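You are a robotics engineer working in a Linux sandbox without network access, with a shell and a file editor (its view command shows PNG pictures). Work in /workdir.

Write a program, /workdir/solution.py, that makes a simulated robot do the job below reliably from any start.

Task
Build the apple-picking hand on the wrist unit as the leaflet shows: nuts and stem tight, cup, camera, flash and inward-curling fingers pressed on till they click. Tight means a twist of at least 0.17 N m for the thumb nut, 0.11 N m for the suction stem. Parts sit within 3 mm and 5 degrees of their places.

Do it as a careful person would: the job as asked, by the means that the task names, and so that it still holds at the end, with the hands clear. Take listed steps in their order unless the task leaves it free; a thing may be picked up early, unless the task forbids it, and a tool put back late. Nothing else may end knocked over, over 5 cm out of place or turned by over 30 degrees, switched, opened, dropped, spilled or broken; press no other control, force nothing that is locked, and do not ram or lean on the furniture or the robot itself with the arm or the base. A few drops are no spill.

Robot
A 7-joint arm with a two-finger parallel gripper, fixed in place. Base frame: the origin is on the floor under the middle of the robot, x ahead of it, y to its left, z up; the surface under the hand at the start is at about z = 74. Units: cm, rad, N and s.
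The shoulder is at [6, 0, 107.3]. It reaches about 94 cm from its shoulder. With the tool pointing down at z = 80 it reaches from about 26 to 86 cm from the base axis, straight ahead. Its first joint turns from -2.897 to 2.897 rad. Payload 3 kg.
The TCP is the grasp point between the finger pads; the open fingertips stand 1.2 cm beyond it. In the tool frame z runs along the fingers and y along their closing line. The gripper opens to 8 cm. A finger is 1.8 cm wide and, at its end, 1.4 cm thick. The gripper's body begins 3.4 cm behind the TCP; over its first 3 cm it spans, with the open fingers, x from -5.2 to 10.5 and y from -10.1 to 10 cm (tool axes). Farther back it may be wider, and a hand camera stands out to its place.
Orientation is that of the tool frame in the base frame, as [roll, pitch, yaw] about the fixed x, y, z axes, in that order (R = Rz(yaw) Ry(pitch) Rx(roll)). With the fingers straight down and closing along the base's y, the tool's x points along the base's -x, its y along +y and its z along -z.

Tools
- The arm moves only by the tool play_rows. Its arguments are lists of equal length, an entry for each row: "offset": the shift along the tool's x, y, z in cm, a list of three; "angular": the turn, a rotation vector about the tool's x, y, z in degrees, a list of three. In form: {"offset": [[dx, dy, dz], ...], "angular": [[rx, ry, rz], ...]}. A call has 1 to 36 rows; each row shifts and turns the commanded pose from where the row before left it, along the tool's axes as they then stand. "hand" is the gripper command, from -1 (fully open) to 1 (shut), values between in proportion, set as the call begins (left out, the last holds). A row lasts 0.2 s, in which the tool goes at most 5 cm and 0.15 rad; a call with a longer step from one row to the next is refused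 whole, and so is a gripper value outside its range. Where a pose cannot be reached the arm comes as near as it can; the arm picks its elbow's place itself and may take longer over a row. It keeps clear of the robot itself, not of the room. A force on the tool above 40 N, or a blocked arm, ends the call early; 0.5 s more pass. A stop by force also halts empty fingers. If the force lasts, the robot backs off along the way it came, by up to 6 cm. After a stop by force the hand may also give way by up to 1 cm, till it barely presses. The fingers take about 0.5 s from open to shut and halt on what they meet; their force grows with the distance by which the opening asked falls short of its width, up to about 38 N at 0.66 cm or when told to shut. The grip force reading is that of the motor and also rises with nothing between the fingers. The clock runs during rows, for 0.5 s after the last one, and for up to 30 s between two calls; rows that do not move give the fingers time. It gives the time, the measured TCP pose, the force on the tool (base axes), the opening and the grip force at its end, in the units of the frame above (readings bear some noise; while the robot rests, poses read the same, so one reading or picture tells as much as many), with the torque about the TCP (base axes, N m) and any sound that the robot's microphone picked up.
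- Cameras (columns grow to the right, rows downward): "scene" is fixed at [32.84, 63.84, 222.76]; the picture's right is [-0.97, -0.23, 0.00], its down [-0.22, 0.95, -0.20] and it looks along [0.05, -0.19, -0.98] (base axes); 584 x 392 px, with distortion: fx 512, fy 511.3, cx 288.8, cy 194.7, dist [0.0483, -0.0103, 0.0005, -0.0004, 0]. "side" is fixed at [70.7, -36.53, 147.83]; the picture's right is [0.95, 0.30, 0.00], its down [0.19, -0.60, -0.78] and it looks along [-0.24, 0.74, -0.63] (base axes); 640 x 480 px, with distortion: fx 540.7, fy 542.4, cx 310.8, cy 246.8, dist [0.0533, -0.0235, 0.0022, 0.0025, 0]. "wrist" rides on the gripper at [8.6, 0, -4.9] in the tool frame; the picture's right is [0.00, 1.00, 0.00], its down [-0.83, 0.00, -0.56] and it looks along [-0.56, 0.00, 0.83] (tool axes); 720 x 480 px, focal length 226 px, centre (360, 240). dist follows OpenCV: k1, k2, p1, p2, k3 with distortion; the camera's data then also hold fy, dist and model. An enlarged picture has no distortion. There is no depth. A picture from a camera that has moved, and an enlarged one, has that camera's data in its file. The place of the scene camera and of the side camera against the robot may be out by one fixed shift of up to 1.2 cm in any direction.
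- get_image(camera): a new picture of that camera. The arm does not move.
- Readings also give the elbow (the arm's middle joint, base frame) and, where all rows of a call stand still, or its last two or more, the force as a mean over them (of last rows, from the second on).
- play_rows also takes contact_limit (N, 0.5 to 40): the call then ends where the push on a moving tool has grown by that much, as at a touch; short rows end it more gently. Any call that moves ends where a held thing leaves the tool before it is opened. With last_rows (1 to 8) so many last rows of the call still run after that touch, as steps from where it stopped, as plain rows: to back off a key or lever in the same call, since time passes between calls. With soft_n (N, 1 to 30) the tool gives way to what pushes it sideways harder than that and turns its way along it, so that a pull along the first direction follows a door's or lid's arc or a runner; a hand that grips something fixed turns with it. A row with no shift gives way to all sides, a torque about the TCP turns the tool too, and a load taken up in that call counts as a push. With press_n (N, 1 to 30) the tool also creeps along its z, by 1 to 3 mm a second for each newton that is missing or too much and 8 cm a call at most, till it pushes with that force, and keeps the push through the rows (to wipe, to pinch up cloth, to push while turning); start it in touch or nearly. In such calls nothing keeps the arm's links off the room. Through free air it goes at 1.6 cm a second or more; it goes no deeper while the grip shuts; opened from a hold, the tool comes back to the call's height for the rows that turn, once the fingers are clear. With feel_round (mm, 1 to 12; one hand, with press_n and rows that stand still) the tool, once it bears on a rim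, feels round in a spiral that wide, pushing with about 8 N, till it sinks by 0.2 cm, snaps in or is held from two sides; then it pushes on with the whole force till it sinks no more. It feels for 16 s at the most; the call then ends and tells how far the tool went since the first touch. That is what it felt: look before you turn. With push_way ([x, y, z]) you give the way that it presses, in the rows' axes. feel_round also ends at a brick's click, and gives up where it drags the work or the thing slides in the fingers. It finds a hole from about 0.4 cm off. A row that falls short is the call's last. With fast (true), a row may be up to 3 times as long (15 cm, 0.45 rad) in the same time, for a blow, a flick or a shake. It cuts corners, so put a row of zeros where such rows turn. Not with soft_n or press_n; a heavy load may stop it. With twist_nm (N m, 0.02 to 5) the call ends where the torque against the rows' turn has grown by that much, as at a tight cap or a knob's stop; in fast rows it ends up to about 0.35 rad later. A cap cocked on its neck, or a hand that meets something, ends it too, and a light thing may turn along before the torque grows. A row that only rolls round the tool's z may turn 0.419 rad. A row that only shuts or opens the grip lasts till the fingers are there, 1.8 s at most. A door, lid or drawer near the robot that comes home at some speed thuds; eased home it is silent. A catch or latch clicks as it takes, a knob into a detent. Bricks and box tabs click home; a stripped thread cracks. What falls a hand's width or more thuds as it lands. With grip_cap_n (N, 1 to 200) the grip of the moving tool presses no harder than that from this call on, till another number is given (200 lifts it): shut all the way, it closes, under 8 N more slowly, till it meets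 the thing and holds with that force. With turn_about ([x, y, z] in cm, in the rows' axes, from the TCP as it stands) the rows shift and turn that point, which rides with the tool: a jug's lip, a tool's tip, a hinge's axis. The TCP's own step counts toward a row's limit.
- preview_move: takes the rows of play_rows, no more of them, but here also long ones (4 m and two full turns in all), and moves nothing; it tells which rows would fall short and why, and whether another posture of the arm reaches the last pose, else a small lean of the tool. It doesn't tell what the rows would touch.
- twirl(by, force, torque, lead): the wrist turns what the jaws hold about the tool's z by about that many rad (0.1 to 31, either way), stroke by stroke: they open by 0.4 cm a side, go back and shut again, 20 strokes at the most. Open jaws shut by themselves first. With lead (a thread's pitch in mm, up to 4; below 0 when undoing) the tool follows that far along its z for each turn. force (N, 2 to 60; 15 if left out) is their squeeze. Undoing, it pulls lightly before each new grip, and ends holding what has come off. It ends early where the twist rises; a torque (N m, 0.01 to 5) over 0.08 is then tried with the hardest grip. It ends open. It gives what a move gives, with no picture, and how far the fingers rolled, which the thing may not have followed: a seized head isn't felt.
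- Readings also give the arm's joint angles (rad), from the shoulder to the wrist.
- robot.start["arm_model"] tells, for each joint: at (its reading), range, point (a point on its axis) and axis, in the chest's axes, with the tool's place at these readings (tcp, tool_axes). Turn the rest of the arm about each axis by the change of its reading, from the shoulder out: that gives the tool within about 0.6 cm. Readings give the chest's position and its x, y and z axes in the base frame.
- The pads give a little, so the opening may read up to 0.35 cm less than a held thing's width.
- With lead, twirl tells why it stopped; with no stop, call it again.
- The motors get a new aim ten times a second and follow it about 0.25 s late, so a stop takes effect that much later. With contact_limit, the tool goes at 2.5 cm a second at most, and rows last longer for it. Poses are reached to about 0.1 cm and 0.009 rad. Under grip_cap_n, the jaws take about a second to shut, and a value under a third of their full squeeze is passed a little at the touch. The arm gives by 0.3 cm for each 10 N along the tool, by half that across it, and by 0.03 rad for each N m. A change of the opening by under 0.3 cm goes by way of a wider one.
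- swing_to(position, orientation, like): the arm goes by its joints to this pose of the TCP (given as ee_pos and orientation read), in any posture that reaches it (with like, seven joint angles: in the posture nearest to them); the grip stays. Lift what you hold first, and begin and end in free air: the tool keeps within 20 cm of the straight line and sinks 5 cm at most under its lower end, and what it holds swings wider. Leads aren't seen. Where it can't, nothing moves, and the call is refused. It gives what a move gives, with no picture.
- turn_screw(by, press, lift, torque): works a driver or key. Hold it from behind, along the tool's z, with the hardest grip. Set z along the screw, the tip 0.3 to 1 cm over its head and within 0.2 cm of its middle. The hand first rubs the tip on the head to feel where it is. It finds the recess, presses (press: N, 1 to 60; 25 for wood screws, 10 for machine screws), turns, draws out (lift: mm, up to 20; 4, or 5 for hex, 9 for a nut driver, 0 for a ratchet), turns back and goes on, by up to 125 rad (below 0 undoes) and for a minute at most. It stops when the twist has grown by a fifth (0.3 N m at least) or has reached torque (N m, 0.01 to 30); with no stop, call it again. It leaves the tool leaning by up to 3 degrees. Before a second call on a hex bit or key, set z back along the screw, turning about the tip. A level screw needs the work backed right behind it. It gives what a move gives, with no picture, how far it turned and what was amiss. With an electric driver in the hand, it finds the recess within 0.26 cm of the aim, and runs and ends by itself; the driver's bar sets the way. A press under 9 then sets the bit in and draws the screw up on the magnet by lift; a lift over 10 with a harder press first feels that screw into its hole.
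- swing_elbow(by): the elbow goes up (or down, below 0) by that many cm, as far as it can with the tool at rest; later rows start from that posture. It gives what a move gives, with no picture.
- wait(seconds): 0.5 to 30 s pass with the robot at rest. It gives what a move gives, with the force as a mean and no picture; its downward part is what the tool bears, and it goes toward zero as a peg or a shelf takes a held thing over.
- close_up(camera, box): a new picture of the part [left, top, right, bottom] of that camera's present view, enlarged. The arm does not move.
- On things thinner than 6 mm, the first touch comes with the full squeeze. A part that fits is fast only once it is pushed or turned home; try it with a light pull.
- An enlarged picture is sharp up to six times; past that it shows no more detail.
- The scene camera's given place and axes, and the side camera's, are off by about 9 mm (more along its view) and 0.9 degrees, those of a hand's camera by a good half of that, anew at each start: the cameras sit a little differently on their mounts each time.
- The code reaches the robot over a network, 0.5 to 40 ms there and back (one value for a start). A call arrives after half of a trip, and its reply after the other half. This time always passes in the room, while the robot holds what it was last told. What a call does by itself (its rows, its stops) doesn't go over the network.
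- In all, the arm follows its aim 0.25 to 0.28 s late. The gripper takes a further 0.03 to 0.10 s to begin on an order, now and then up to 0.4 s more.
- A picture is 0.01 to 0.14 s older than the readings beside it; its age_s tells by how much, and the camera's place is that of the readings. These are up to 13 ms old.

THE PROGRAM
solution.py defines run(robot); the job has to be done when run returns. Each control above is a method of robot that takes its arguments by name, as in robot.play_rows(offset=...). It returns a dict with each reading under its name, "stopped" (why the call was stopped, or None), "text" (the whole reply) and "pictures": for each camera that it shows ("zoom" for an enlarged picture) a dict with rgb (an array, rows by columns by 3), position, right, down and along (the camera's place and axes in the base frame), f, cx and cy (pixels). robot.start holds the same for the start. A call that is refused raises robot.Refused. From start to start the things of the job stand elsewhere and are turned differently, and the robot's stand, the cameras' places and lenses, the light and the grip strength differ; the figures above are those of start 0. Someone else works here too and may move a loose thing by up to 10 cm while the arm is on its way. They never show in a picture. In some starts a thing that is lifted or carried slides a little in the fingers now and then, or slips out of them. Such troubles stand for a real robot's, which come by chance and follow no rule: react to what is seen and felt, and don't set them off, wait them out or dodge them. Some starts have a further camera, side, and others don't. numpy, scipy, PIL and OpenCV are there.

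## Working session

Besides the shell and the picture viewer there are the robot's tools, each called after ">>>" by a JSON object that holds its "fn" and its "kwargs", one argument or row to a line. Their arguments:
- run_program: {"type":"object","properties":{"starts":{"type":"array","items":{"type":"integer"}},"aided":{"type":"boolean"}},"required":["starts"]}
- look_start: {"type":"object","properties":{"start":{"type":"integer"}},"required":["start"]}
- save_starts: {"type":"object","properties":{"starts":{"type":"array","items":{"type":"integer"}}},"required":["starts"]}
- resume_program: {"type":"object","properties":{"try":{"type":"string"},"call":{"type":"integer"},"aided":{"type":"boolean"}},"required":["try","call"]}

Start 0 reads:
time_s: 0.0
ee_pos: [34.18, 34.43, 110.3]
orientation: [-3.141, 0.0, -3.142]
contact_force: [0.9, 0.0, 0.4]
wrist_torque: [-0.03, 0.02, 0.02]
grip_width: 8.0
finger_force: 0.1
joint angles: [0.876, -0.335, 0.009, 2.344, 0.003, 1.131, 0.883]
elbow: [4.3, -1.92, 139.95]
chest position: [0.01, 0.01, 107.3]
chest axes: [[1.0, 0.0, 0.0], [0.0, 1.0, 0.0], [0.0, 0.0, 1.0]]
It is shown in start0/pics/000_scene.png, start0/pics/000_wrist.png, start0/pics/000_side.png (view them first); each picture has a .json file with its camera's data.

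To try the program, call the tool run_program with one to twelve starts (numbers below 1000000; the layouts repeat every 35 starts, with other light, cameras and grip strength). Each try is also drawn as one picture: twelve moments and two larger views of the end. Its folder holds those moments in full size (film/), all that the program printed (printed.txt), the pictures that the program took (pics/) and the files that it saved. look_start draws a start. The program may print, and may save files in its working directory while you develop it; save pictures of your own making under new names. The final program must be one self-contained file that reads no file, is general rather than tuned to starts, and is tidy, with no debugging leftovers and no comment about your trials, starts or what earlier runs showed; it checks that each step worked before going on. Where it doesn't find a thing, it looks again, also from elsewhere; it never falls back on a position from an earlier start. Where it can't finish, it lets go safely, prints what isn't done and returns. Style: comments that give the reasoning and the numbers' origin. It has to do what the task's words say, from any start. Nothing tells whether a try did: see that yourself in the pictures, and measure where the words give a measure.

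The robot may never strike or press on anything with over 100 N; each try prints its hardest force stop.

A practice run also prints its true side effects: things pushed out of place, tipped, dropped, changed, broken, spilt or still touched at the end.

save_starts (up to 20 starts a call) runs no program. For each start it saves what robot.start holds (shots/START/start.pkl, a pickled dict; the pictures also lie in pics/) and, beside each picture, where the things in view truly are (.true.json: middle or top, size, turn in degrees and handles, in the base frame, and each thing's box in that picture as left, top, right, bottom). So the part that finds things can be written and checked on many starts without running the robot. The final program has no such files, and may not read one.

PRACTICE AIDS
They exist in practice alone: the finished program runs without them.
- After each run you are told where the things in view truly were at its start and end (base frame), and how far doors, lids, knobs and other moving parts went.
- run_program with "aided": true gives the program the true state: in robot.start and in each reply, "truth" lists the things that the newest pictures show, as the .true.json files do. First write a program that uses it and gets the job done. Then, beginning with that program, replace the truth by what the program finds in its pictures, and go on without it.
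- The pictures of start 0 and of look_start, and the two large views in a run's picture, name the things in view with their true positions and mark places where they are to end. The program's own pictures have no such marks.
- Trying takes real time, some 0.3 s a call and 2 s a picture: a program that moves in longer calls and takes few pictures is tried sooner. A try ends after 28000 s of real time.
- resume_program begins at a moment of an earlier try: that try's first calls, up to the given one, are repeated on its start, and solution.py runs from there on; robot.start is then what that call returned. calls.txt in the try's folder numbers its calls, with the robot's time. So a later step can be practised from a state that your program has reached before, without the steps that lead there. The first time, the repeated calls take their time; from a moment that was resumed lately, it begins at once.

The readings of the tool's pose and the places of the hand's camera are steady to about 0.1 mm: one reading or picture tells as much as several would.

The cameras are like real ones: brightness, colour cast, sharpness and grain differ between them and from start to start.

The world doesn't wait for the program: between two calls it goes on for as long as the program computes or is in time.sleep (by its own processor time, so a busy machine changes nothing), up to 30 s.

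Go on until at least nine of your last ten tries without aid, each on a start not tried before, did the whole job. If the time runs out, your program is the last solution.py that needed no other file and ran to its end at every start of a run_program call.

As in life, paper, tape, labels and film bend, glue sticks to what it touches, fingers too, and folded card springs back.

```bash
cd /workdir; ls -laR . | head -50; nproc; free -g; python3 -c "import numpy, scipy, cv2, PIL; print(numpy.__version__, scipy.__version__, cv2.__version__, PIL.__version__)"; for f in start0/pics/*.json; do echo $f; cat $f; echo; done
```

```text
.:
total 16
drwxr-xr-x  4 agent agent 4096 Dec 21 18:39 .
drwxr-xr-x 22 root  root  4096 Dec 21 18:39 ..
drwxr-xr-x  2 agent agent 4096 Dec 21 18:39 pics
drwxr-xr-x  3 agent agent 4096 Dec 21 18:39 start0

./pics:
total 8
drwxr-xr-x 2 agent agent 4096 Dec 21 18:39 .
drwxr-xr-x 4 agent agent 4096 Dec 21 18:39 ..

./start0:
total 12
drwxr-xr-x 3 agent agent 4096 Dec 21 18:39 .
drwxr-xr-x 4 agent agent 4096 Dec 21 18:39 ..
drwxr-xr-x 2 agent agent 4096 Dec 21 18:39 pics

./start0/pics:
total 1408
drwxr-xr-x 2 agent agent   4096 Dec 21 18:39 .
drwxr-xr-x 3 agent agent   4096 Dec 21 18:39 ..
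-rw-r--r-- 1 agent agent    276 Jan  1  1970 000_scene.json
-rw-r--r-- 1 agent agent 403569 Jan  1  1970 000_scene.png
-rw-r--r-- 1 agent agent    272 Jan  1  1970 000_side.json
-rw-r--r-- 1 agent agent 468215 Jan  1  1970 000_side.png
-rw-r--r-- 1 agent agent    190 Jan  1  1970 000_wrist.json
-rw-r--r-- 1 agent agent 543528 Jan  1  1970 000_wrist.png
2
               total        used        free      shared  buff/cache   available
Mem:               3           0           3           0           0           3
Swap:              0           0           0
2.3.5 1.16.1 4.12.0 12.3.0
start0/pics/000_scene.json
{"position": [32.84, 63.84, 222.76], "right": [-0.9735, -0.2289, 0.0], "down": [-0.2244, 0.9544, -0.1969], "along": [0.0451, -0.1917, -0.9804], "f": 512.0, "cx": 288.8, "cy": 194.7, "fy": 511.3, "dist": [0.0483, -0.0103, 0.0005, -0.0004, 0], "model": "radial", "age_s": 0.034}
start0/pics/000_side.json
{"position": [70.7, -36.53, 147.83], "right": [0.9526, 0.3043, 0.0], "down": [0.191, -0.5978, -0.7786], "along": [-0.2369, 0.7417, -0.6275], "f": 540.7, "cx": 310.8, "cy": 246.8, "fy": 542.4, "dist": [0.0533, -0.0235, 0.0022, 0.0025, 0], "model": "radial", "age_s": 0.054}
start0/pics/000_wrist.json
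{"position": [25.44, 34.56, 115.22], "right": [-0.0009, 1.0, 0.0012], "down": [0.8267, 0.0, 0.5627], "along": [0.5627, 0.0016, -0.8267], "f": 226.5, "cx": 360.0, "cy": 240.0, "age_s": 0.021}
```

View /workdir/start0/pics/000_scene.png

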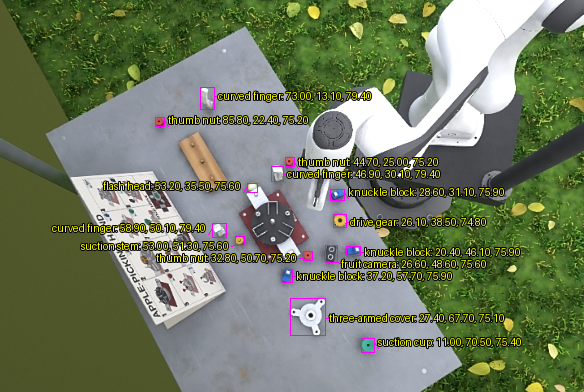

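View /workdir/start0/pics/000_wrist.png

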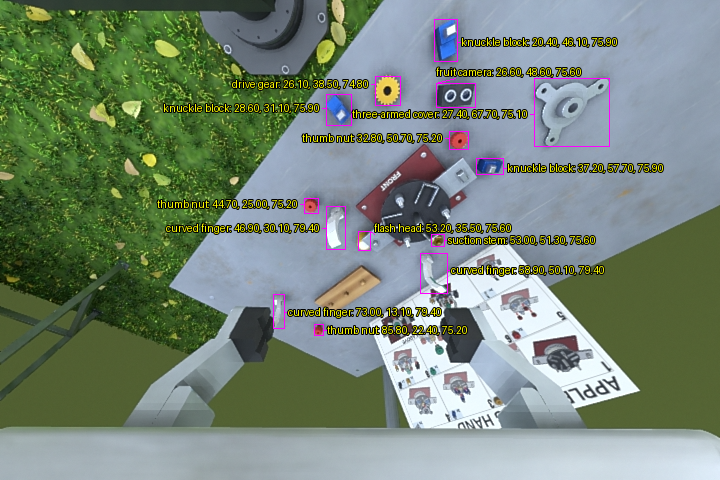

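View /workdir/start0/pics/000_side.png

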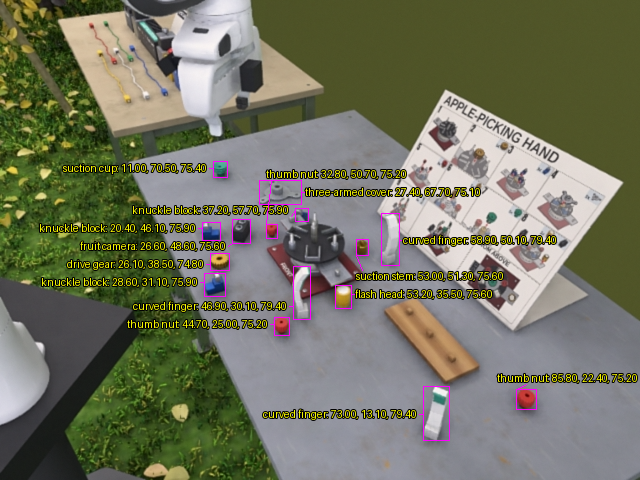

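```bash
cd /workdir; cat > solution.py <<'EOF'
import numpy as np
def run(robot):
    s = robot.start
    for k,v in s.items():
        if k!='pictures': print(k, v)
    print({k:{a:b for a,b in v.items() if a!='rgb'} for k,v in s['pictures'].items()})
    print([m for m in dir(robot) if not m.startswith('_')])
    r = robot.close_up(camera='side', box=[370,80,630,340])
    print(r['text'])
    print({k:{a:(b if a!='rgb' else b.shape) for a,b in v.items()} for k,v in r['pictures'].items()})
    for box in ([410,90,520,200],[500,120,620,240],[380,160,490,270],[450,200,570,320],[260,190,380,310],[190,190,290,300],[250,160,330,230],[380,290,550,450]):
        robot.close_up(camera='side', box=box)
    robot.close_up(camera='scene', box=[230,180,320,270])
EOF
```

```text
(no output)
```

>>> {"fn": "run_program", "kwargs": {
  "starts": [0],
  "aided": true
}}

```text
start 0: the program ran to its end; ended at 1 s after 10 calls; force stops 0; side effects: none; picture: runs/001_start0/film.png
truly, at the start (base frame, cm): drive gear middle [26.1, 38.5, 74.8], turned 39.0 degrees; knuckle block middle [28.6, 31.1, 75.9], turned 41.0 degrees; knuckle block middle [37.2, 57.7, 75.9], turned -95.0 degrees; knuckle block middle [20.4, 46.1, 75.9], turned -158.0 degrees; three-armed cover middle [27.4, 67.7, 75.1], turned -146.0 degrees; thumb nut middle [32.8, 50.7, 75.2], turned -135.0 degrees; thumb nut middle [85.8, 22.4, 75.2], turned -144.0 degrees; thumb nut middle [44.7, 25.0, 75.2], turned 26.0 degrees; suction stem middle [53.0, 51.3, 75.6], turned -21.0 degrees; suction cup middle [11.0, 70.5, 75.4], turned -45.0 degrees; fruit camera middle [26.6, 48.6, 75.6], turned 4.0 degrees; flash head middle [53.2, 35.5, 75.6], turned 58.0 degrees; curved finger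 middle [46.9, 30.1, 79.4], turned -153.0 degrees; curved finger middle [73.0, 13.1, 79.4], turned 80.0 degrees; curved finger middle [58.9, 50.1, 79.4], turned -46.0 degrees
truly, at the end (base frame, cm): drive gear middle [26.1, 38.5, 74.8], turned 39.0 degrees; knuckle block middle [28.6, 31.1, 75.9], turned 41.0 degrees; knuckle block middle [37.2, 57.7, 75.9], turned -95.0 degrees; knuckle block middle [20.4, 46.1, 75.9], turned -158.0 degrees; three-armed cover middle [27.4, 67.7, 75.1], turned -146.0 degrees; thumb nut middle [32.8, 50.7, 75.2], turned -135.0 degrees; thumb nut middle [85.8, 22.4, 75.2], turned -144.0 degrees; thumb nut middle [44.7, 25.0, 75.2], turned 26.0 degrees; suction stem middle [53.0, 51.3, 75.6], turned -21.0 degrees; suction cup middle [11.0, 70.5, 75.4], turned -45.0 degrees; fruit camera middle [26.6, 48.6, 75.6], turned 4.0 degrees; flash head middle [53.2, 35.5, 75.6], turned 58.0 degrees; curved finger middle [46.9, 30.1, 79.4], turned -153.0 degrees; curved finger middle [73.0, 13.1, 79.4], turned 80.0 degrees; curved finger middle [58.9, 50.1, 79.4], turned -46.0 degrees
re': [53.2, 35.5, 75.6], 'size': [2.8, 2.8, 3.2], 'yaw': 58.0, 'tilt': 0, 'foot_top_z': [74.0, 77.2]}, {'name': 'curved finger', 'centre': [46.9, 30.1, 79.4], 'size': [3.0, 2.0, 10.8], 'yaw': -153.0, 'tilt': 0, 'foot_top_z': [74.0, 84.8]}, {'name': 'curved finger', 'centre': [73.0, 13.1, 79.4], 'size': [3.0, 2.0, 10.8], 'yaw': 80.0, 'tilt': 0, 'foot_top_z': [74.0, 84.8]}, {'name': 'curved finger', 'centre': [58.9, 50.1, 79.4], 'size': [3.0, 2.0, 10.8], 'yaw': -46.0, 'tilt': 0, 'foot_top_z': [74.0, 84.8]}]
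arm_model {'at': [0.87616, -0.33423, 0.00803, 2.34415, 0.00279, 1.13167, 0.88261], 'range': [[-2.86234, 2.86234], [-1.72788, 1.72788], [-2.86234, 2.86234], [0.10472, 3.03687], [-2.86234, 2.86234], [-0.57596, 3.12414], [-3.64774, 2.07694]], 'point': [[6.0, 0.0, 0.0], [6.0, 0.0, 0.0], [-0.64, -7.97, 29.85], [4.3, -1.94, 32.56], [28.59, 27.63, 23.7], [28.59, 27.63, 23.7], [34.18, 34.43, 13.0]], 'axis': [[0.0, 0.0, 1.0], [-0.7682, 0.6402, 0.0], [-0.2101, -0.2521, 0.9446], [-0.7731, 0.6343, -0.0026], [0.575, 0.6991, -0.425], [-0.7723, 0.6353, 0.0], [0.0001, 0.0, -1.0]], 'slides': [False, False, False, False, False, False, False], 'tcp': [34.18, 34.43, 3.0], 'tool_axes': [[-1.0, 0.0001, -0.0001], [0.0001, 1.0, 0.0], [0.0001, 0.0, -1.0]]}
{'scene': {'position': array([ 32.84,  63.84, 222.76]), 'right': array([-0.9735, -0.2289,  0.    ]), 'down': array([-0.2244,  0.9544, -0.1969]), 'along': array([ 0.0451, -0.1917, -0.9804]), 'f': 512.0, 'cx': 288.8, 'cy': 194.7, 'fy': 511.3, 'dist': array([ 0.0483, -0.0103,  0.0005, -0.0004,  0.    ]), 'model': 'radial', 'age_s': 0.034}, 'wrist': {'position': array([ 25.44,  34.56, 115.22]), 'right': array([-9.0e-04,  1.0e+00,  1.2e-03]), 'down': array([0.8267, 0.    , 0.5627]), 'along': array([ 0.5627,  0.0016, -0.8267]), 'f': 226.5, 'cx': 360.0, 'cy': 240.0, 'age_s': 0.021}, 'side': {'position': array([ 70.7 , -36.53, 147.83]), 'right': array([0.9526, 0.3043, 0.    ]), 'down': array([ 0.191 , -0.5978, -0.7786]), 'along': array([-0.2369,  0.7417, -0.6275]), 'f': 540.7, 'cx': 310.8, 'cy': 246.8, 'fy': 542.4, 'dist': array([ 0.0533, -0.0235,  0.0022,  0.0025,  0.    ]), 'model': 'radial', 'age_s': 0.054}}
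['Refused', 'start']
1.86 times; it has an f, cx and cy of its own
{'zoom': {'position': array([ 70.7 , -36.53, 147.83]), 'right': array([0.9526, 0.3043, 0.    ]), 'down': array([ 0.191 , -0.5978, -0.7786]), 'along': array([-0.2369,  0.7417, -0.6275]), 'f': 1005.2, 'cx': 32.1, 'cy': 307.9, 'age_s': 0.048, 'rgb': (480, 640, 3)}}
```

>>> {"fn": "save_starts", "kwargs": {
  "starts": [0,1,2,3,4,5,6,7,8,9,10,11,12,13,14,15,16,17,18,19]
}}

```text
shots/0: start.pkl, pics/000_scene.true.json, pics/000_wrist.true.json, pics/000_side.true.json
shots/1: start.pkl, pics/000_scene.true.json, pics/000_wrist.true.json, pics/000_side.true.json
shots/2: start.pkl, pics/000_scene.true.json, pics/000_wrist.true.json, pics/000_side.true.json
shots/3: start.pkl, pics/000_scene.true.json, pics/000_wrist.true.json, pics/000_side.true.json
shots/4: start.pkl, pics/000_scene.true.json, pics/000_wrist.true.json, pics/000_side.true.json
shots/5: start.pkl, pics/000_scene.true.json, pics/000_wrist.true.json, pics/000_side.true.json
shots/6: start.pkl, pics/000_scene.true.json, pics/000_wrist.true.json, pics/000_side.true.json
shots/7: start.pkl, pics/000_scene.true.json, pics/000_wrist.true.json, pics/000_side.true.json
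shots/8: start.pkl, pics/000_scene.true.json, pics/000_wrist.true.json, pics/000_side.true.json
shots/9: start.pkl, pics/000_scene.true.json, pics/000_wrist.true.json, pics/000_side.true.json
shots/10: start.pkl, pics/000_scene.true.json, pics/000_wrist.true.json, pics/000_side.true.json
shots/11: start.pkl, pics/000_scene.true.json, pics/000_wrist.true.json, pics/000_side.true.json
shots/12: start.pkl, pics/000_scene.true.json, pics/000_wrist.true.json, pics/000_side.true.json
shots/13: start.pkl, pics/000_scene.true.json, pics/000_wrist.true.json, pics/000_side.true.json
shots/14: start.pkl, pics/000_scene.true.json, pics/000_wrist.true.json, pics/000_side.true.json
shots/15: start.pkl, pics/000_scene.true.json, pics/000_wrist.true.json, pics/000_side.true.json
shots/16: start.pkl, pics/000_scene.true.json, pics/000_wrist.true.json, pics/000_side.true.json
shots/17: start.pkl, pics/000_scene.true.json, pics/000_wrist.true.json, pics/000_side.true.json
shots/18: start.pkl, pics/000_scene.true.json, pics/000_wrist.true.json, pics/000_side.true.json
shots/19: start.pkl, pics/000_scene.true.json, pics/000_wrist.true.json, pics/000_side.true.json
```

```bash
cd /workdir; ls -R runs/001_start0 | head -60; cat runs/001_start0/printed.txt | cut -c1-1500; cat runs/001_start0/calls.txt; cat shots/0/pics/000_scene.true.json
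```

```text
runs/001_start0:
calls.txt
film
film.png
pics
printed.txt
solution.py

runs/001_start0/film:
00_0s.png
01_0s.png
02_0s.png
03_0s.png
04_0s.png
05_0s.png
06_1s.png
07_1s.png
08_1s.png
09_1s.png
10_1s.png
11_1s.png

runs/001_start0/pics:
000_scene.json
000_scene.png
000_side.json
000_side.png
000_wrist.json
000_wrist.png
001_zoom.json
001_zoom.png
002_zoom.json
002_zoom.png
003_zoom.json
003_zoom.png
004_zoom.json
004_zoom.png
005_zoom.json
005_zoom.png
006_zoom.json
006_zoom.png
007_zoom.json
007_zoom.png
008_zoom.json
008_zoom.png
009_zoom.json
009_zoom.png
010_zoom.json
010_zoom.png
stopped None
text time_s: 0.0
ee_pos: [34.18, 34.43, 110.3]
orientation: [-3.141, 0.0, -3.142]
contact_force: [0.9, 0.0, 0.4]
wrist_torque: [-0.03, 0.02, 0.02]
grip_width: 8.0
finger_force: 0.1
joint angles: [0.876, -0.335, 0.009, 2.344, 0.003, 1.131, 0.883]
elbow: [4.3, -1.92, 139.95]
chest position: [0.01, 0.01, 107.3]
chest axes: [[1.0, 0.0, 0.0], [0.0, 1.0, 0.0], [0.0, 0.0, 1.0]]
time_s 0.0
ee_pos [34.18, 34.43, 110.3]
orientation [-3.141, 0.0, -3.142]
contact_force [0.9, 0.0, 0.4]
wrist_torque [-0.03, 0.02, 0.02]
grip_width 8.0
finger_force 0.1
joint angles [0.876, -0.335, 0.009, 2.344, 0.003, 1.131, 0.883]
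elbow [4.3, -1.92, 139.95]
chest position [0.01, 0.01, 107.3]
chest axes [[1.0, 0.0, 0.0], [0.0, 1.0, 0.0], [0.0, 0.0, 1.0]]
truth [{'name': 'drive gear', 'centre': [26.1, 38.5, 74.8], 'size': [3.7, 3.7, 1.6], 'yaw': 39.0, 'tilt': 0, 'foot_top_z': [74.0, 75.5]}, {'name': 'knuckle block', 'centre': [28.6, 31.1, 75.9], 'size': [3.6, 2.0, 3.8], 'yaw': 41.0, 'tilt': 0, 'foot_top_z': [74.0, 77.8]}, {'name': 'knuckle block', 'centre': [37.2, 57.7, 75.9], 'size': [3.6, 2.0, 3.8], 'yaw': -95.0, 'tilt': 0, 'foot_top_z': [74.0, 77.8]}, {'name': 'knuckle block', 'centre': [20.4, 46.1, 75.9], 'size': [3.6, 2.0, 3.8], 'yaw': -158.0, 'tilt': 0, 'foot_top_z': [74.0, 77.8]}, {'name': 'three-armed cover', 'centre': [27.4, 67.7, 75.1], 'size': [10.3, 9.3, 2.2], 'yaw': -146.0, 'tilt': 0, 'foot_top_z': [74.0, 76.2]}, {'name': 'thumb nut', 'centre': [32.8, 50.7, 75.2], 'size': [2.5, 2.4, 2.5], 'yaw': -135.0, 'tilt': 0, 'foot_top_z': [74.0, 76.5]}, {'name': 'thumb nut', 'centre': [85.8, 22.4, 75.2], 'size': [2.5, 2.4, 2.5], 'yaw': -144.0, 'tilt': 0, 'foot_top_z': [74.0, 76.5]}, {'name': 'thumb nut', 'centre': [44.7, 25.0, 75.2], 'size': [2.5, 2.4, 2.5], 'yaw': 26.0, 'tilt': 0, 'foot_top_z': [74.0, 76.5]}, {'name': 'suction stem', 'centre': [53.0, 51.3, 75.6], 'size': [2.4, 2.4, 3.2], 'yaw': -21.0, 'tilt': 0, 'foot_top_z': [74.0, 77.2]}, {'name': 'suction cup', 'centre': [11.0, 70.5, 75.4], 'size': [3.6, 3.6, 2.9], 'yaw': -45.0, 'tilt': 0, 'foot_top_z': [74.0, 76.9]}, {'name': 'fruit camera', 'centre': [26.6, 48.6, 75.6], 'size': [2.6, 4.4, 3.3], 'yaw': 4.0, 'tilt': 0, 'foot_top_z': [74.0, 77.3]}, {'name': 'flash head', 
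arm_model {'at': [0.87616, -0.33423, 0.00803, 2.34415, 0.00279, 1.13167, 0.88261], 'range': [[-2.86234, 2.86234], [-1.72788, 1.72788], [-2.86234, 2.86234], [0.10472, 3.03687], [-2.86234, 2.86234], [-0.57596, 3.12414], [-3.64774, 2.07694]], 'point': [[6.0, 0.0, 0.0], [6.0, 0.0, 0.0], [-0.64, -7.97, 29.85], [4.3, -1.94, 32.56], [28.59, 27.63, 23.7], [28.59, 27.63, 23.7], [34.18, 34.43, 13.0]], 'axis': [[0.0, 0.0, 1.0], [-0.7682, 0.6402, 0.0], [-0.2101, -0.2521, 0.9446], [-0.7731, 0.6343, -0.0026], [0.575, 0.6991, -0.425], [-0.7723, 0.6353, 0.0], [0.0001, 0.0, -1.0]], 'slides': [False, False, False, False, False, False, False], 'tcp': [34.18, 34.43, 3.0], 'tool_axes': [[-1.0, 0.0001, -0.0001], [0.0001, 1.0, 0.0], [0.0001, 0.0, -1.0]]}
{'scene': {'position': array([ 32.84,  63.84, 222.76]), 'right': array([-0.9735, -0.2289,  0.    ]), 'down': array([-0.2244,  0.9544, -0.1969]), 'along': array([ 0.0451, -0.1917, -0.9804]), 'f': 512.0, 'cx': 288.8, 'cy': 194.7, 'fy': 511.3, 'dist': array([ 0.0483, -0.0103,  0.0005, -0.0004,  0.    ]), 'model': 'radial', 'age_s': 0.034}, 'wrist': {'position': array([ 25.44,  34.56, 115.22]), 'right': array([-9.0e-04,  1.0e+00,  1.2e-03]), 'down': array([0.8267, 0.    , 0.5627]), 'along': array([ 0.5627,  0.0016, -0.8267]), 'f': 226.5, 'cx': 360.0, 'cy': 240.0, 'age_s': 0.021}, 'side': {'position': array([ 70.7 , -36.53, 147.83]), 'right': array([0.9526, 0.3043, 0.    ]), 'down': array([ 0.191 , -0.5978, -0.7786]), 'along': array([-0.2369,  0.7417, -0.6275]), 'f': 540.7, 'cx': 310.8, 'cy': 246.8, 'fy': 542.4, 'dist': array([ 0.0533, -0.0235,  0.0022,  0.0025,  0.    ]), 'model': 'radial', 'age_s': 0.054}}
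['Refused', 'start']
1.86 times; it has an f, cx and cy of its own
{'zoom': {'position': array([ 70.7 , -36.53, 147.83]), 'right': array([0.9526, 0.3043, 0.    ]), 'down': array([ 0.191 , -0.5978, -0.7786]), 'along': array([-0.2369,  0.7417, -0.6275]), 'f': 1005.2, 'cx': 32.1, 'cy': 307.9, 'age_s': 0.048, 'rgb': (480, 640, 3)}}
1 0.2 s close_up
2 0.2 s close_up
3 0.3 s close_up
4 0.4 s close_up
5 0.5 s close_up
6 0.5 s close_up
7 0.6 s close_up
8 0.7 s close_up
9 0.7 s close_up
10 0.8 s close_up
{"time_s": 0.0, "things": [{"name": "drive gear", "centre": [26.1, 38.5, 74.8], "size": [3.7, 3.7, 1.6], "yaw": 39.0, "tilt": 0, "foot_top_z": [74.0, 75.5], "box": [333, 214, 346, 227]}, {"name": "knuckle block", "centre": [28.6, 31.1, 75.9], "size": [3.6, 2.0, 3.8], "yaw": 41.0, "tilt": 0, "foot_top_z": [74.0, 77.8], "box": [330, 189, 344, 200]}, {"name": "knuckle block", "centre": [37.2, 57.7, 75.9], "size": [3.6, 2.0, 3.8], "yaw": -95.0, "tilt": 0, "foot_top_z": [74.0, 77.8], "box": [281, 269, 292, 282]}, {"name": "knuckle block", "centre": [20.4, 46.1, 75.9], "size": [3.6, 2.0, 3.8], "yaw": -158.0, "tilt": 0, "foot_top_z": [74.0, 77.8], "box": [346, 246, 360, 255]}, {"name": "three-armed cover", "centre": [27.4, 67.7, 75.1], "size": [10.3, 9.3, 2.2], "yaw": -146.0, "tilt": 0, "foot_top_z": [74.0, 76.2], "box": [290, 298, 325, 335]}, {"name": "thumb nut", "centre": [32.8, 50.7, 75.2], "size": [2.5, 2.4, 2.5], "yaw": -135.0, "tilt": 0, "foot_top_z": [74.0, 76.5], "box": [303, 251, 312, 260]}, {"name": "thumb nut", "centre": [85.8, 22.4, 75.2], "size": [2.5, 2.4, 2.5], "yaw": -144.0, "tilt": 0, "foot_top_z": [74.0, 76.5], "box": [155, 117, 164, 126]}, {"name": "thumb nut", "centre": [44.7, 25.0, 75.2], "size": [2.5, 2.4, 2.5], "yaw": 26.0, "tilt": 0, "foot_top_z": [74.0, 76.5],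 "box": [285, 157, 294, 166]}, {"name": "suction stem", "centre": [53.0, 51.3, 75.6], "size": [2.4, 2.4, 3.2], "yaw": -21.0, "tilt": 0, "foot_top_z": [74.0, 77.2], "box": [235, 236, 244, 245]}, {"name": "suction cup", "centre": [11.0, 70.5, 75.4], "size": [3.6, 3.6, 2.9], "yaw": -45.0, "tilt": 0, "foot_top_z": [74.0, 76.9], "box": [361, 338, 374, 352]}, {"name": "fruit camera", "centre": [26.6, 48.6, 75.6], "size": [2.6, 4.4, 3.3], "yaw": 4.0, "tilt": 0, "foot_top_z": [74.0, 77.3], "box": [325, 245, 337, 262]}, {"name": "flash head", "centre": [53.2, 35.5, 75.6], "size": [2.8, 2.8, 3.2], "yaw": 58.0, "tilt": 0, "foot_top_z": [74.0, 77.2], "box": [247, 183, 257, 192]}, {"name": "curved finger", "centre": [46.9, 30.1, 79.4], "size": [3.0, 2.0, 10.8], "yaw": -153.0, "tilt": 0, "foot_top_z": [74.0, 84.8], "box": [271, 166, 283, 181]}, {"name": "curved finger", "centre": [73.0, 13.1, 79.4], "size": [3.0, 2.0, 10.8], "yaw": 80.0, "tilt": 0, "foot_top_z": [74.0, 84.8], "box": [200, 87, 214, 109]}, {"name": "curved finger", "centre": [58.9, 50.1, 79.4], "size": [3.0, 2.0, 10.8], "yaw": -46.0, "tilt": 0, "foot_top_z": [74.0, 84.8], "box": [212, 223, 226, 237]}]}
```

View /workdir/runs/001_start0/pics/001_zoom.png

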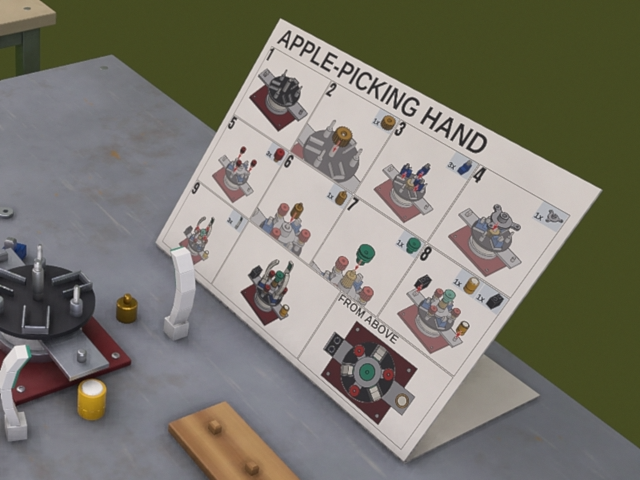

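View /workdir/runs/001_start0/pics/002_zoom.png

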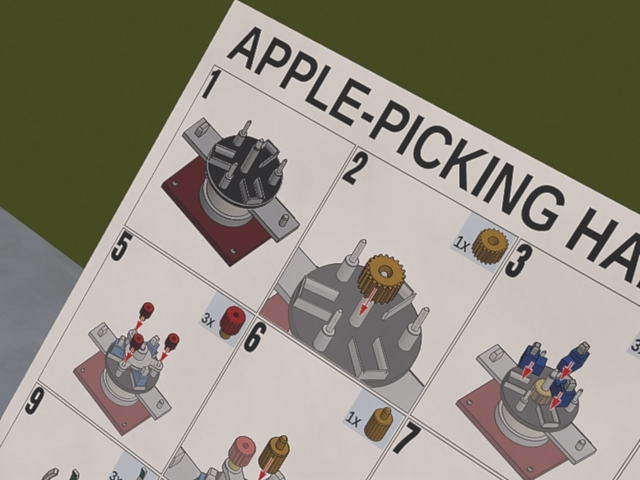

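View /workdir/runs/001_start0/pics/006_zoom.png

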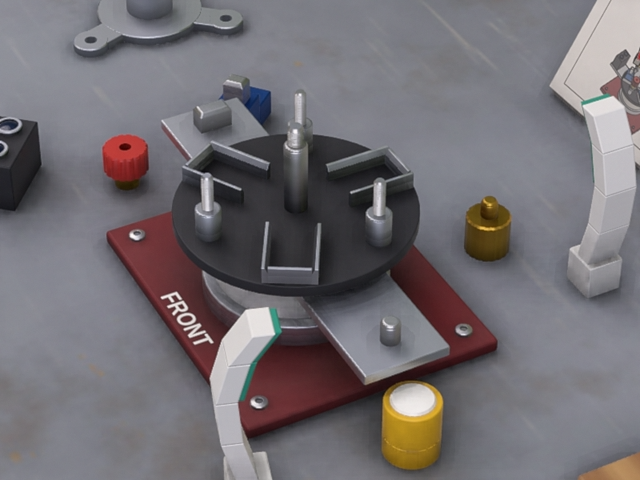

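```bash
cd /workdir; mkdir -p dev; cat > dev/mont.py <<'EOF'
import sys, cv2, numpy as np
# montage: mont.py out.png cols width files...
out=sys.argv[1]; cols=int(sys.argv[2]); w=int(sys.argv[3]); fs=sys.argv[4:]
ims=[]
for f in fs:
    im=cv2.imread(f); h=int(im.shape[0]*w/im.shape[1]); im=cv2.resize(im,(w,h),interpolation=cv2.INTER_AREA)
    cv2.putText(im,'/'.join(f.split('/')[-3:]).replace('/pics','')[-30:],(3,12),cv2.FONT_HERSHEY_SIMPLEX,0.4,(0,255,255),1); ims.append(im)
H=max(i.shape[0] for i in ims)
rows=(len(ims)+cols-1)//cols
M=np.zeros((rows*H,cols*w,3),np.uint8)
for k,im in enumerate(ims):
    r,c=divmod(k,cols); M[r*H:r*H+im.shape[0],c*w:(c+1)*w]=im
cv2.imwrite(out,M)
EOF
python3 dev/mont.py pics/m1.png 4 480 $(for i in 1 2 3 4 5 6 7 8 9 10 11 12; do echo shots/$i/pics/000_scene.png; done); python3 dev/mont.py pics/m2.png 4 480 $(for i in 1 2 3 4 5 6 7 8 9 10 11 12; do echo shots/$i/pics/000_wrist.png; done); ls shots/*/pics/*side.png
python3 - <<'EOF'
import pickle
for i in range(20):
    s=pickle.load(open(f'/workdir/shots/{i}/start.pkl','rb'))
    print(i,s['ee_pos'],s['orientation'],s['joint angles'],s['chest position'],s['pictures']['scene']['position'],s['pictures']['wrist']['f'],s['pictures']['wrist']['rgb'].shape, s['pictures']['scene']['rgb'].shape, s['pictures']['wrist'].get('dist'))
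EOF
```

```text
shots/0/pics/000_side.png
shots/1/pics/000_side.png
shots/10/pics/000_side.png
shots/11/pics/000_side.png
shots/12/pics/000_side.png
shots/13/pics/000_side.png
shots/14/pics/000_side.png
shots/15/pics/000_side.png
shots/16/pics/000_side.png
shots/17/pics/000_side.png
shots/18/pics/000_side.png
shots/19/pics/000_side.png
shots/2/pics/000_side.png
shots/3/pics/000_side.png
shots/4/pics/000_side.png
shots/5/pics/000_side.png
shots/6/pics/000_side.png
shots/7/pics/000_side.png
shots/8/pics/000_side.png
shots/9/pics/000_side.png
0 [34.18, 34.43, 110.3] [-3.141, 0.0, -3.142] [0.876, -0.335, 0.009, 2.344, 0.003, 1.131, 0.883] [0.01, 0.01, 107.3] [ 32.84  63.84 222.76] 226.5 (480, 720, 3) (392, 584, 3) None
1 [33.58, 17.7, 112.06] [-3.141, 0.0, -3.141] [0.515, -0.738, 0.047, 2.608, 0.033, 1.271, 0.539] [0.0, 0.01, 107.3] [ 15.93  25.68 191.28] 226.5 (480, 720, 3) (392, 584, 3) None
2 [35.59, 19.56, 112.54] [-3.141, 0.0, 3.141] [0.562, -0.644, 0.017, 2.536, 0.012, 1.25, 0.574] [0.0, 0.01, 107.3] [ 39.44  17.25 185.45] 226.5 (480, 720, 3) (392, 584, 3) None
3 [8.97, 40.47, 108.5] [-3.141, 0.0, -3.141] [1.278, -0.454, 0.202, 2.489, 0.099, 1.101, 1.415] [-0.01, 0.0, 107.29] [ 30.39  28.38 183.4 ] 226.5 (480, 720, 3) (392, 584, 3) None
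4 [39.64, -5.43, 105.33] [3.142, 0.0, -3.141] [-0.136, -0.641, -0.023, 2.721, -0.016, 1.061, -0.147] [0.0, 0.01, 107.31] [ 39.74  24.35 178.7 ] 226.5 (480, 720, 3) (392, 584, 3) None
5 [22.58, 38.49, 104.22] [3.141, 0.0, -3.142] [1.164, -0.354, 0.0, 2.525, 0.0, 0.97, 1.164] [-0.01, -0.03, 107.31] [ 69.74  43.81 179.02] 226.5 (480, 720, 3) (392, 584, 3) None
6 [41.14, 29.67, 105.33] [3.141, 0.0, -3.141] [0.7, -0.241, 0.002, 2.386, 0.0, 0.997, 0.702] [-0.0, -0.02, 107.31] [ 21.87  65.03 172.08] 226.5 (480, 720, 3) (392, 584, 3) None
7 [5.63, 45.24, 103.67] [-3.141, 0.0, -3.141] [1.093, -0.274, 0.473, 2.433, 0.152, 0.96, 1.463] [0.01, -0.0, 107.29] [ 30.44  23.37 186.13] 226.5 (480, 720, 3) (392, 584, 3) None
8 [40.97, 19.34, 110.32] [3.142, 0.0, -3.141] [0.497, -0.48, 0.007, 2.47, 0.003, 1.15, 0.503] [0.0, 0.01, 107.3] [ 24.54  66.03 216.03] 226.5 (480, 720, 3) (392, 584, 3) None
9 [11.38, 41.66, 109.38] [3.141, 0.0, 3.141] [1.321, -0.408, 0.11, 2.433, 0.049, 1.115, 1.401] [0.0, -0.01, 107.3] [ 37.21   9.72 185.63] 226.5 (480, 720, 3) (392, 584, 3) None
10 [29.18, -45.69, 112.74] [3.142, 0.0, 3.142] [-1.044, -0.143, -0.056, 2.087, -0.009, 1.197, -1.094] [0.02, 0.01, 107.29] [ 29.34  19.95 182.43] 226.5 (480, 720, 3) (392, 584, 3) None
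11 [43.05, 22.34, 106.97] [-3.141, 0.0, 3.142] [0.541, -0.344, 0.0, 2.44, 0.0, 1.044, 0.543] [0.02, -0.01, 107.3] [ 32.6   15.95 178.77] 226.5 (480, 720, 3) (392, 584, 3) None
12 [2.95, 52.26, 113.33] [3.141, 0.0, 3.141] [1.084, -0.129, 0.52, 2.037, 0.068, 1.218, 1.578] [-0.0, -0.0, 107.3] [ 10.5   16.27 180.54] 226.5 (480, 720, 3) (392, 584, 3) None
13 [12.64, -44.33, 109.27] [3.141, 0.0, -3.141] [-1.391, -0.316, -0.028, 2.354, -0.01, 1.103, -1.414] [-0.01, -0.01, 107.3] [ 29.2  -24.03 185.13] 226.5 (480, 720, 3) (392, 584, 3) None
14 [30.96, 46.64, 111.11] [-3.141, 0.0, 3.141] [1.049, -0.084, 0.031, 2.063, 0.003, 1.162, 1.077] [-0.01, -0.01, 107.28] [ 27.66   6.26 180.99] 226.5 (480, 720, 3) (392, 584, 3) None
15 [39.19, 28.59, 111.76] [-3.141, 0.0, -3.142] [0.709, -0.365, 0.002, 2.335, 0.0, 1.171, 0.71] [-0.01, -0.0, 107.33] [ 56.36  -5.74 184.4 ] 226.5 (480, 720, 3) (392, 584, 3) None
16 [10.92, 42.47, 105.65] [3.141, 0.0, -3.141] [1.306, -0.349, 0.141, 2.478, 0.058, 1.011, 1.41] [-0.01, -0.01, 107.29] [ 26.66   0.72 179.33] 226.5 (480, 720, 3) (392, 584, 3) None
17 [34.8, 43.85, 108.49] [3.142, 0.0, 3.141] [0.988, -0.079, 0.003, 2.126, 0.0, 1.094, 0.99] [0.01, 0.0, 107.3] [ 56.59  -9.23 212.71] 226.5 (480, 720, 3) (392, 584, 3) None
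18 [34.89, 36.1, 112.1] [-3.142, 0.0, 3.141] [0.876, -0.291, 0.019, 2.257, 0.005, 1.176, 0.892] [0.01, 0.01, 107.31] [ 45.54  -0.53 184.4 ] 226.5 (480, 720, 3) (392, 584, 3) None
19 [44.0, 20.06, 109.67] [-3.141, 0.0, 3.141] [0.478, -0.377, 0.007, 2.4, 0.003, 1.119, 0.483] [0.0, -0.01, 107.3] [ 31.37  21.57 188.37] 226.5 (480, 720, 3) (392, 584, 3) None
```

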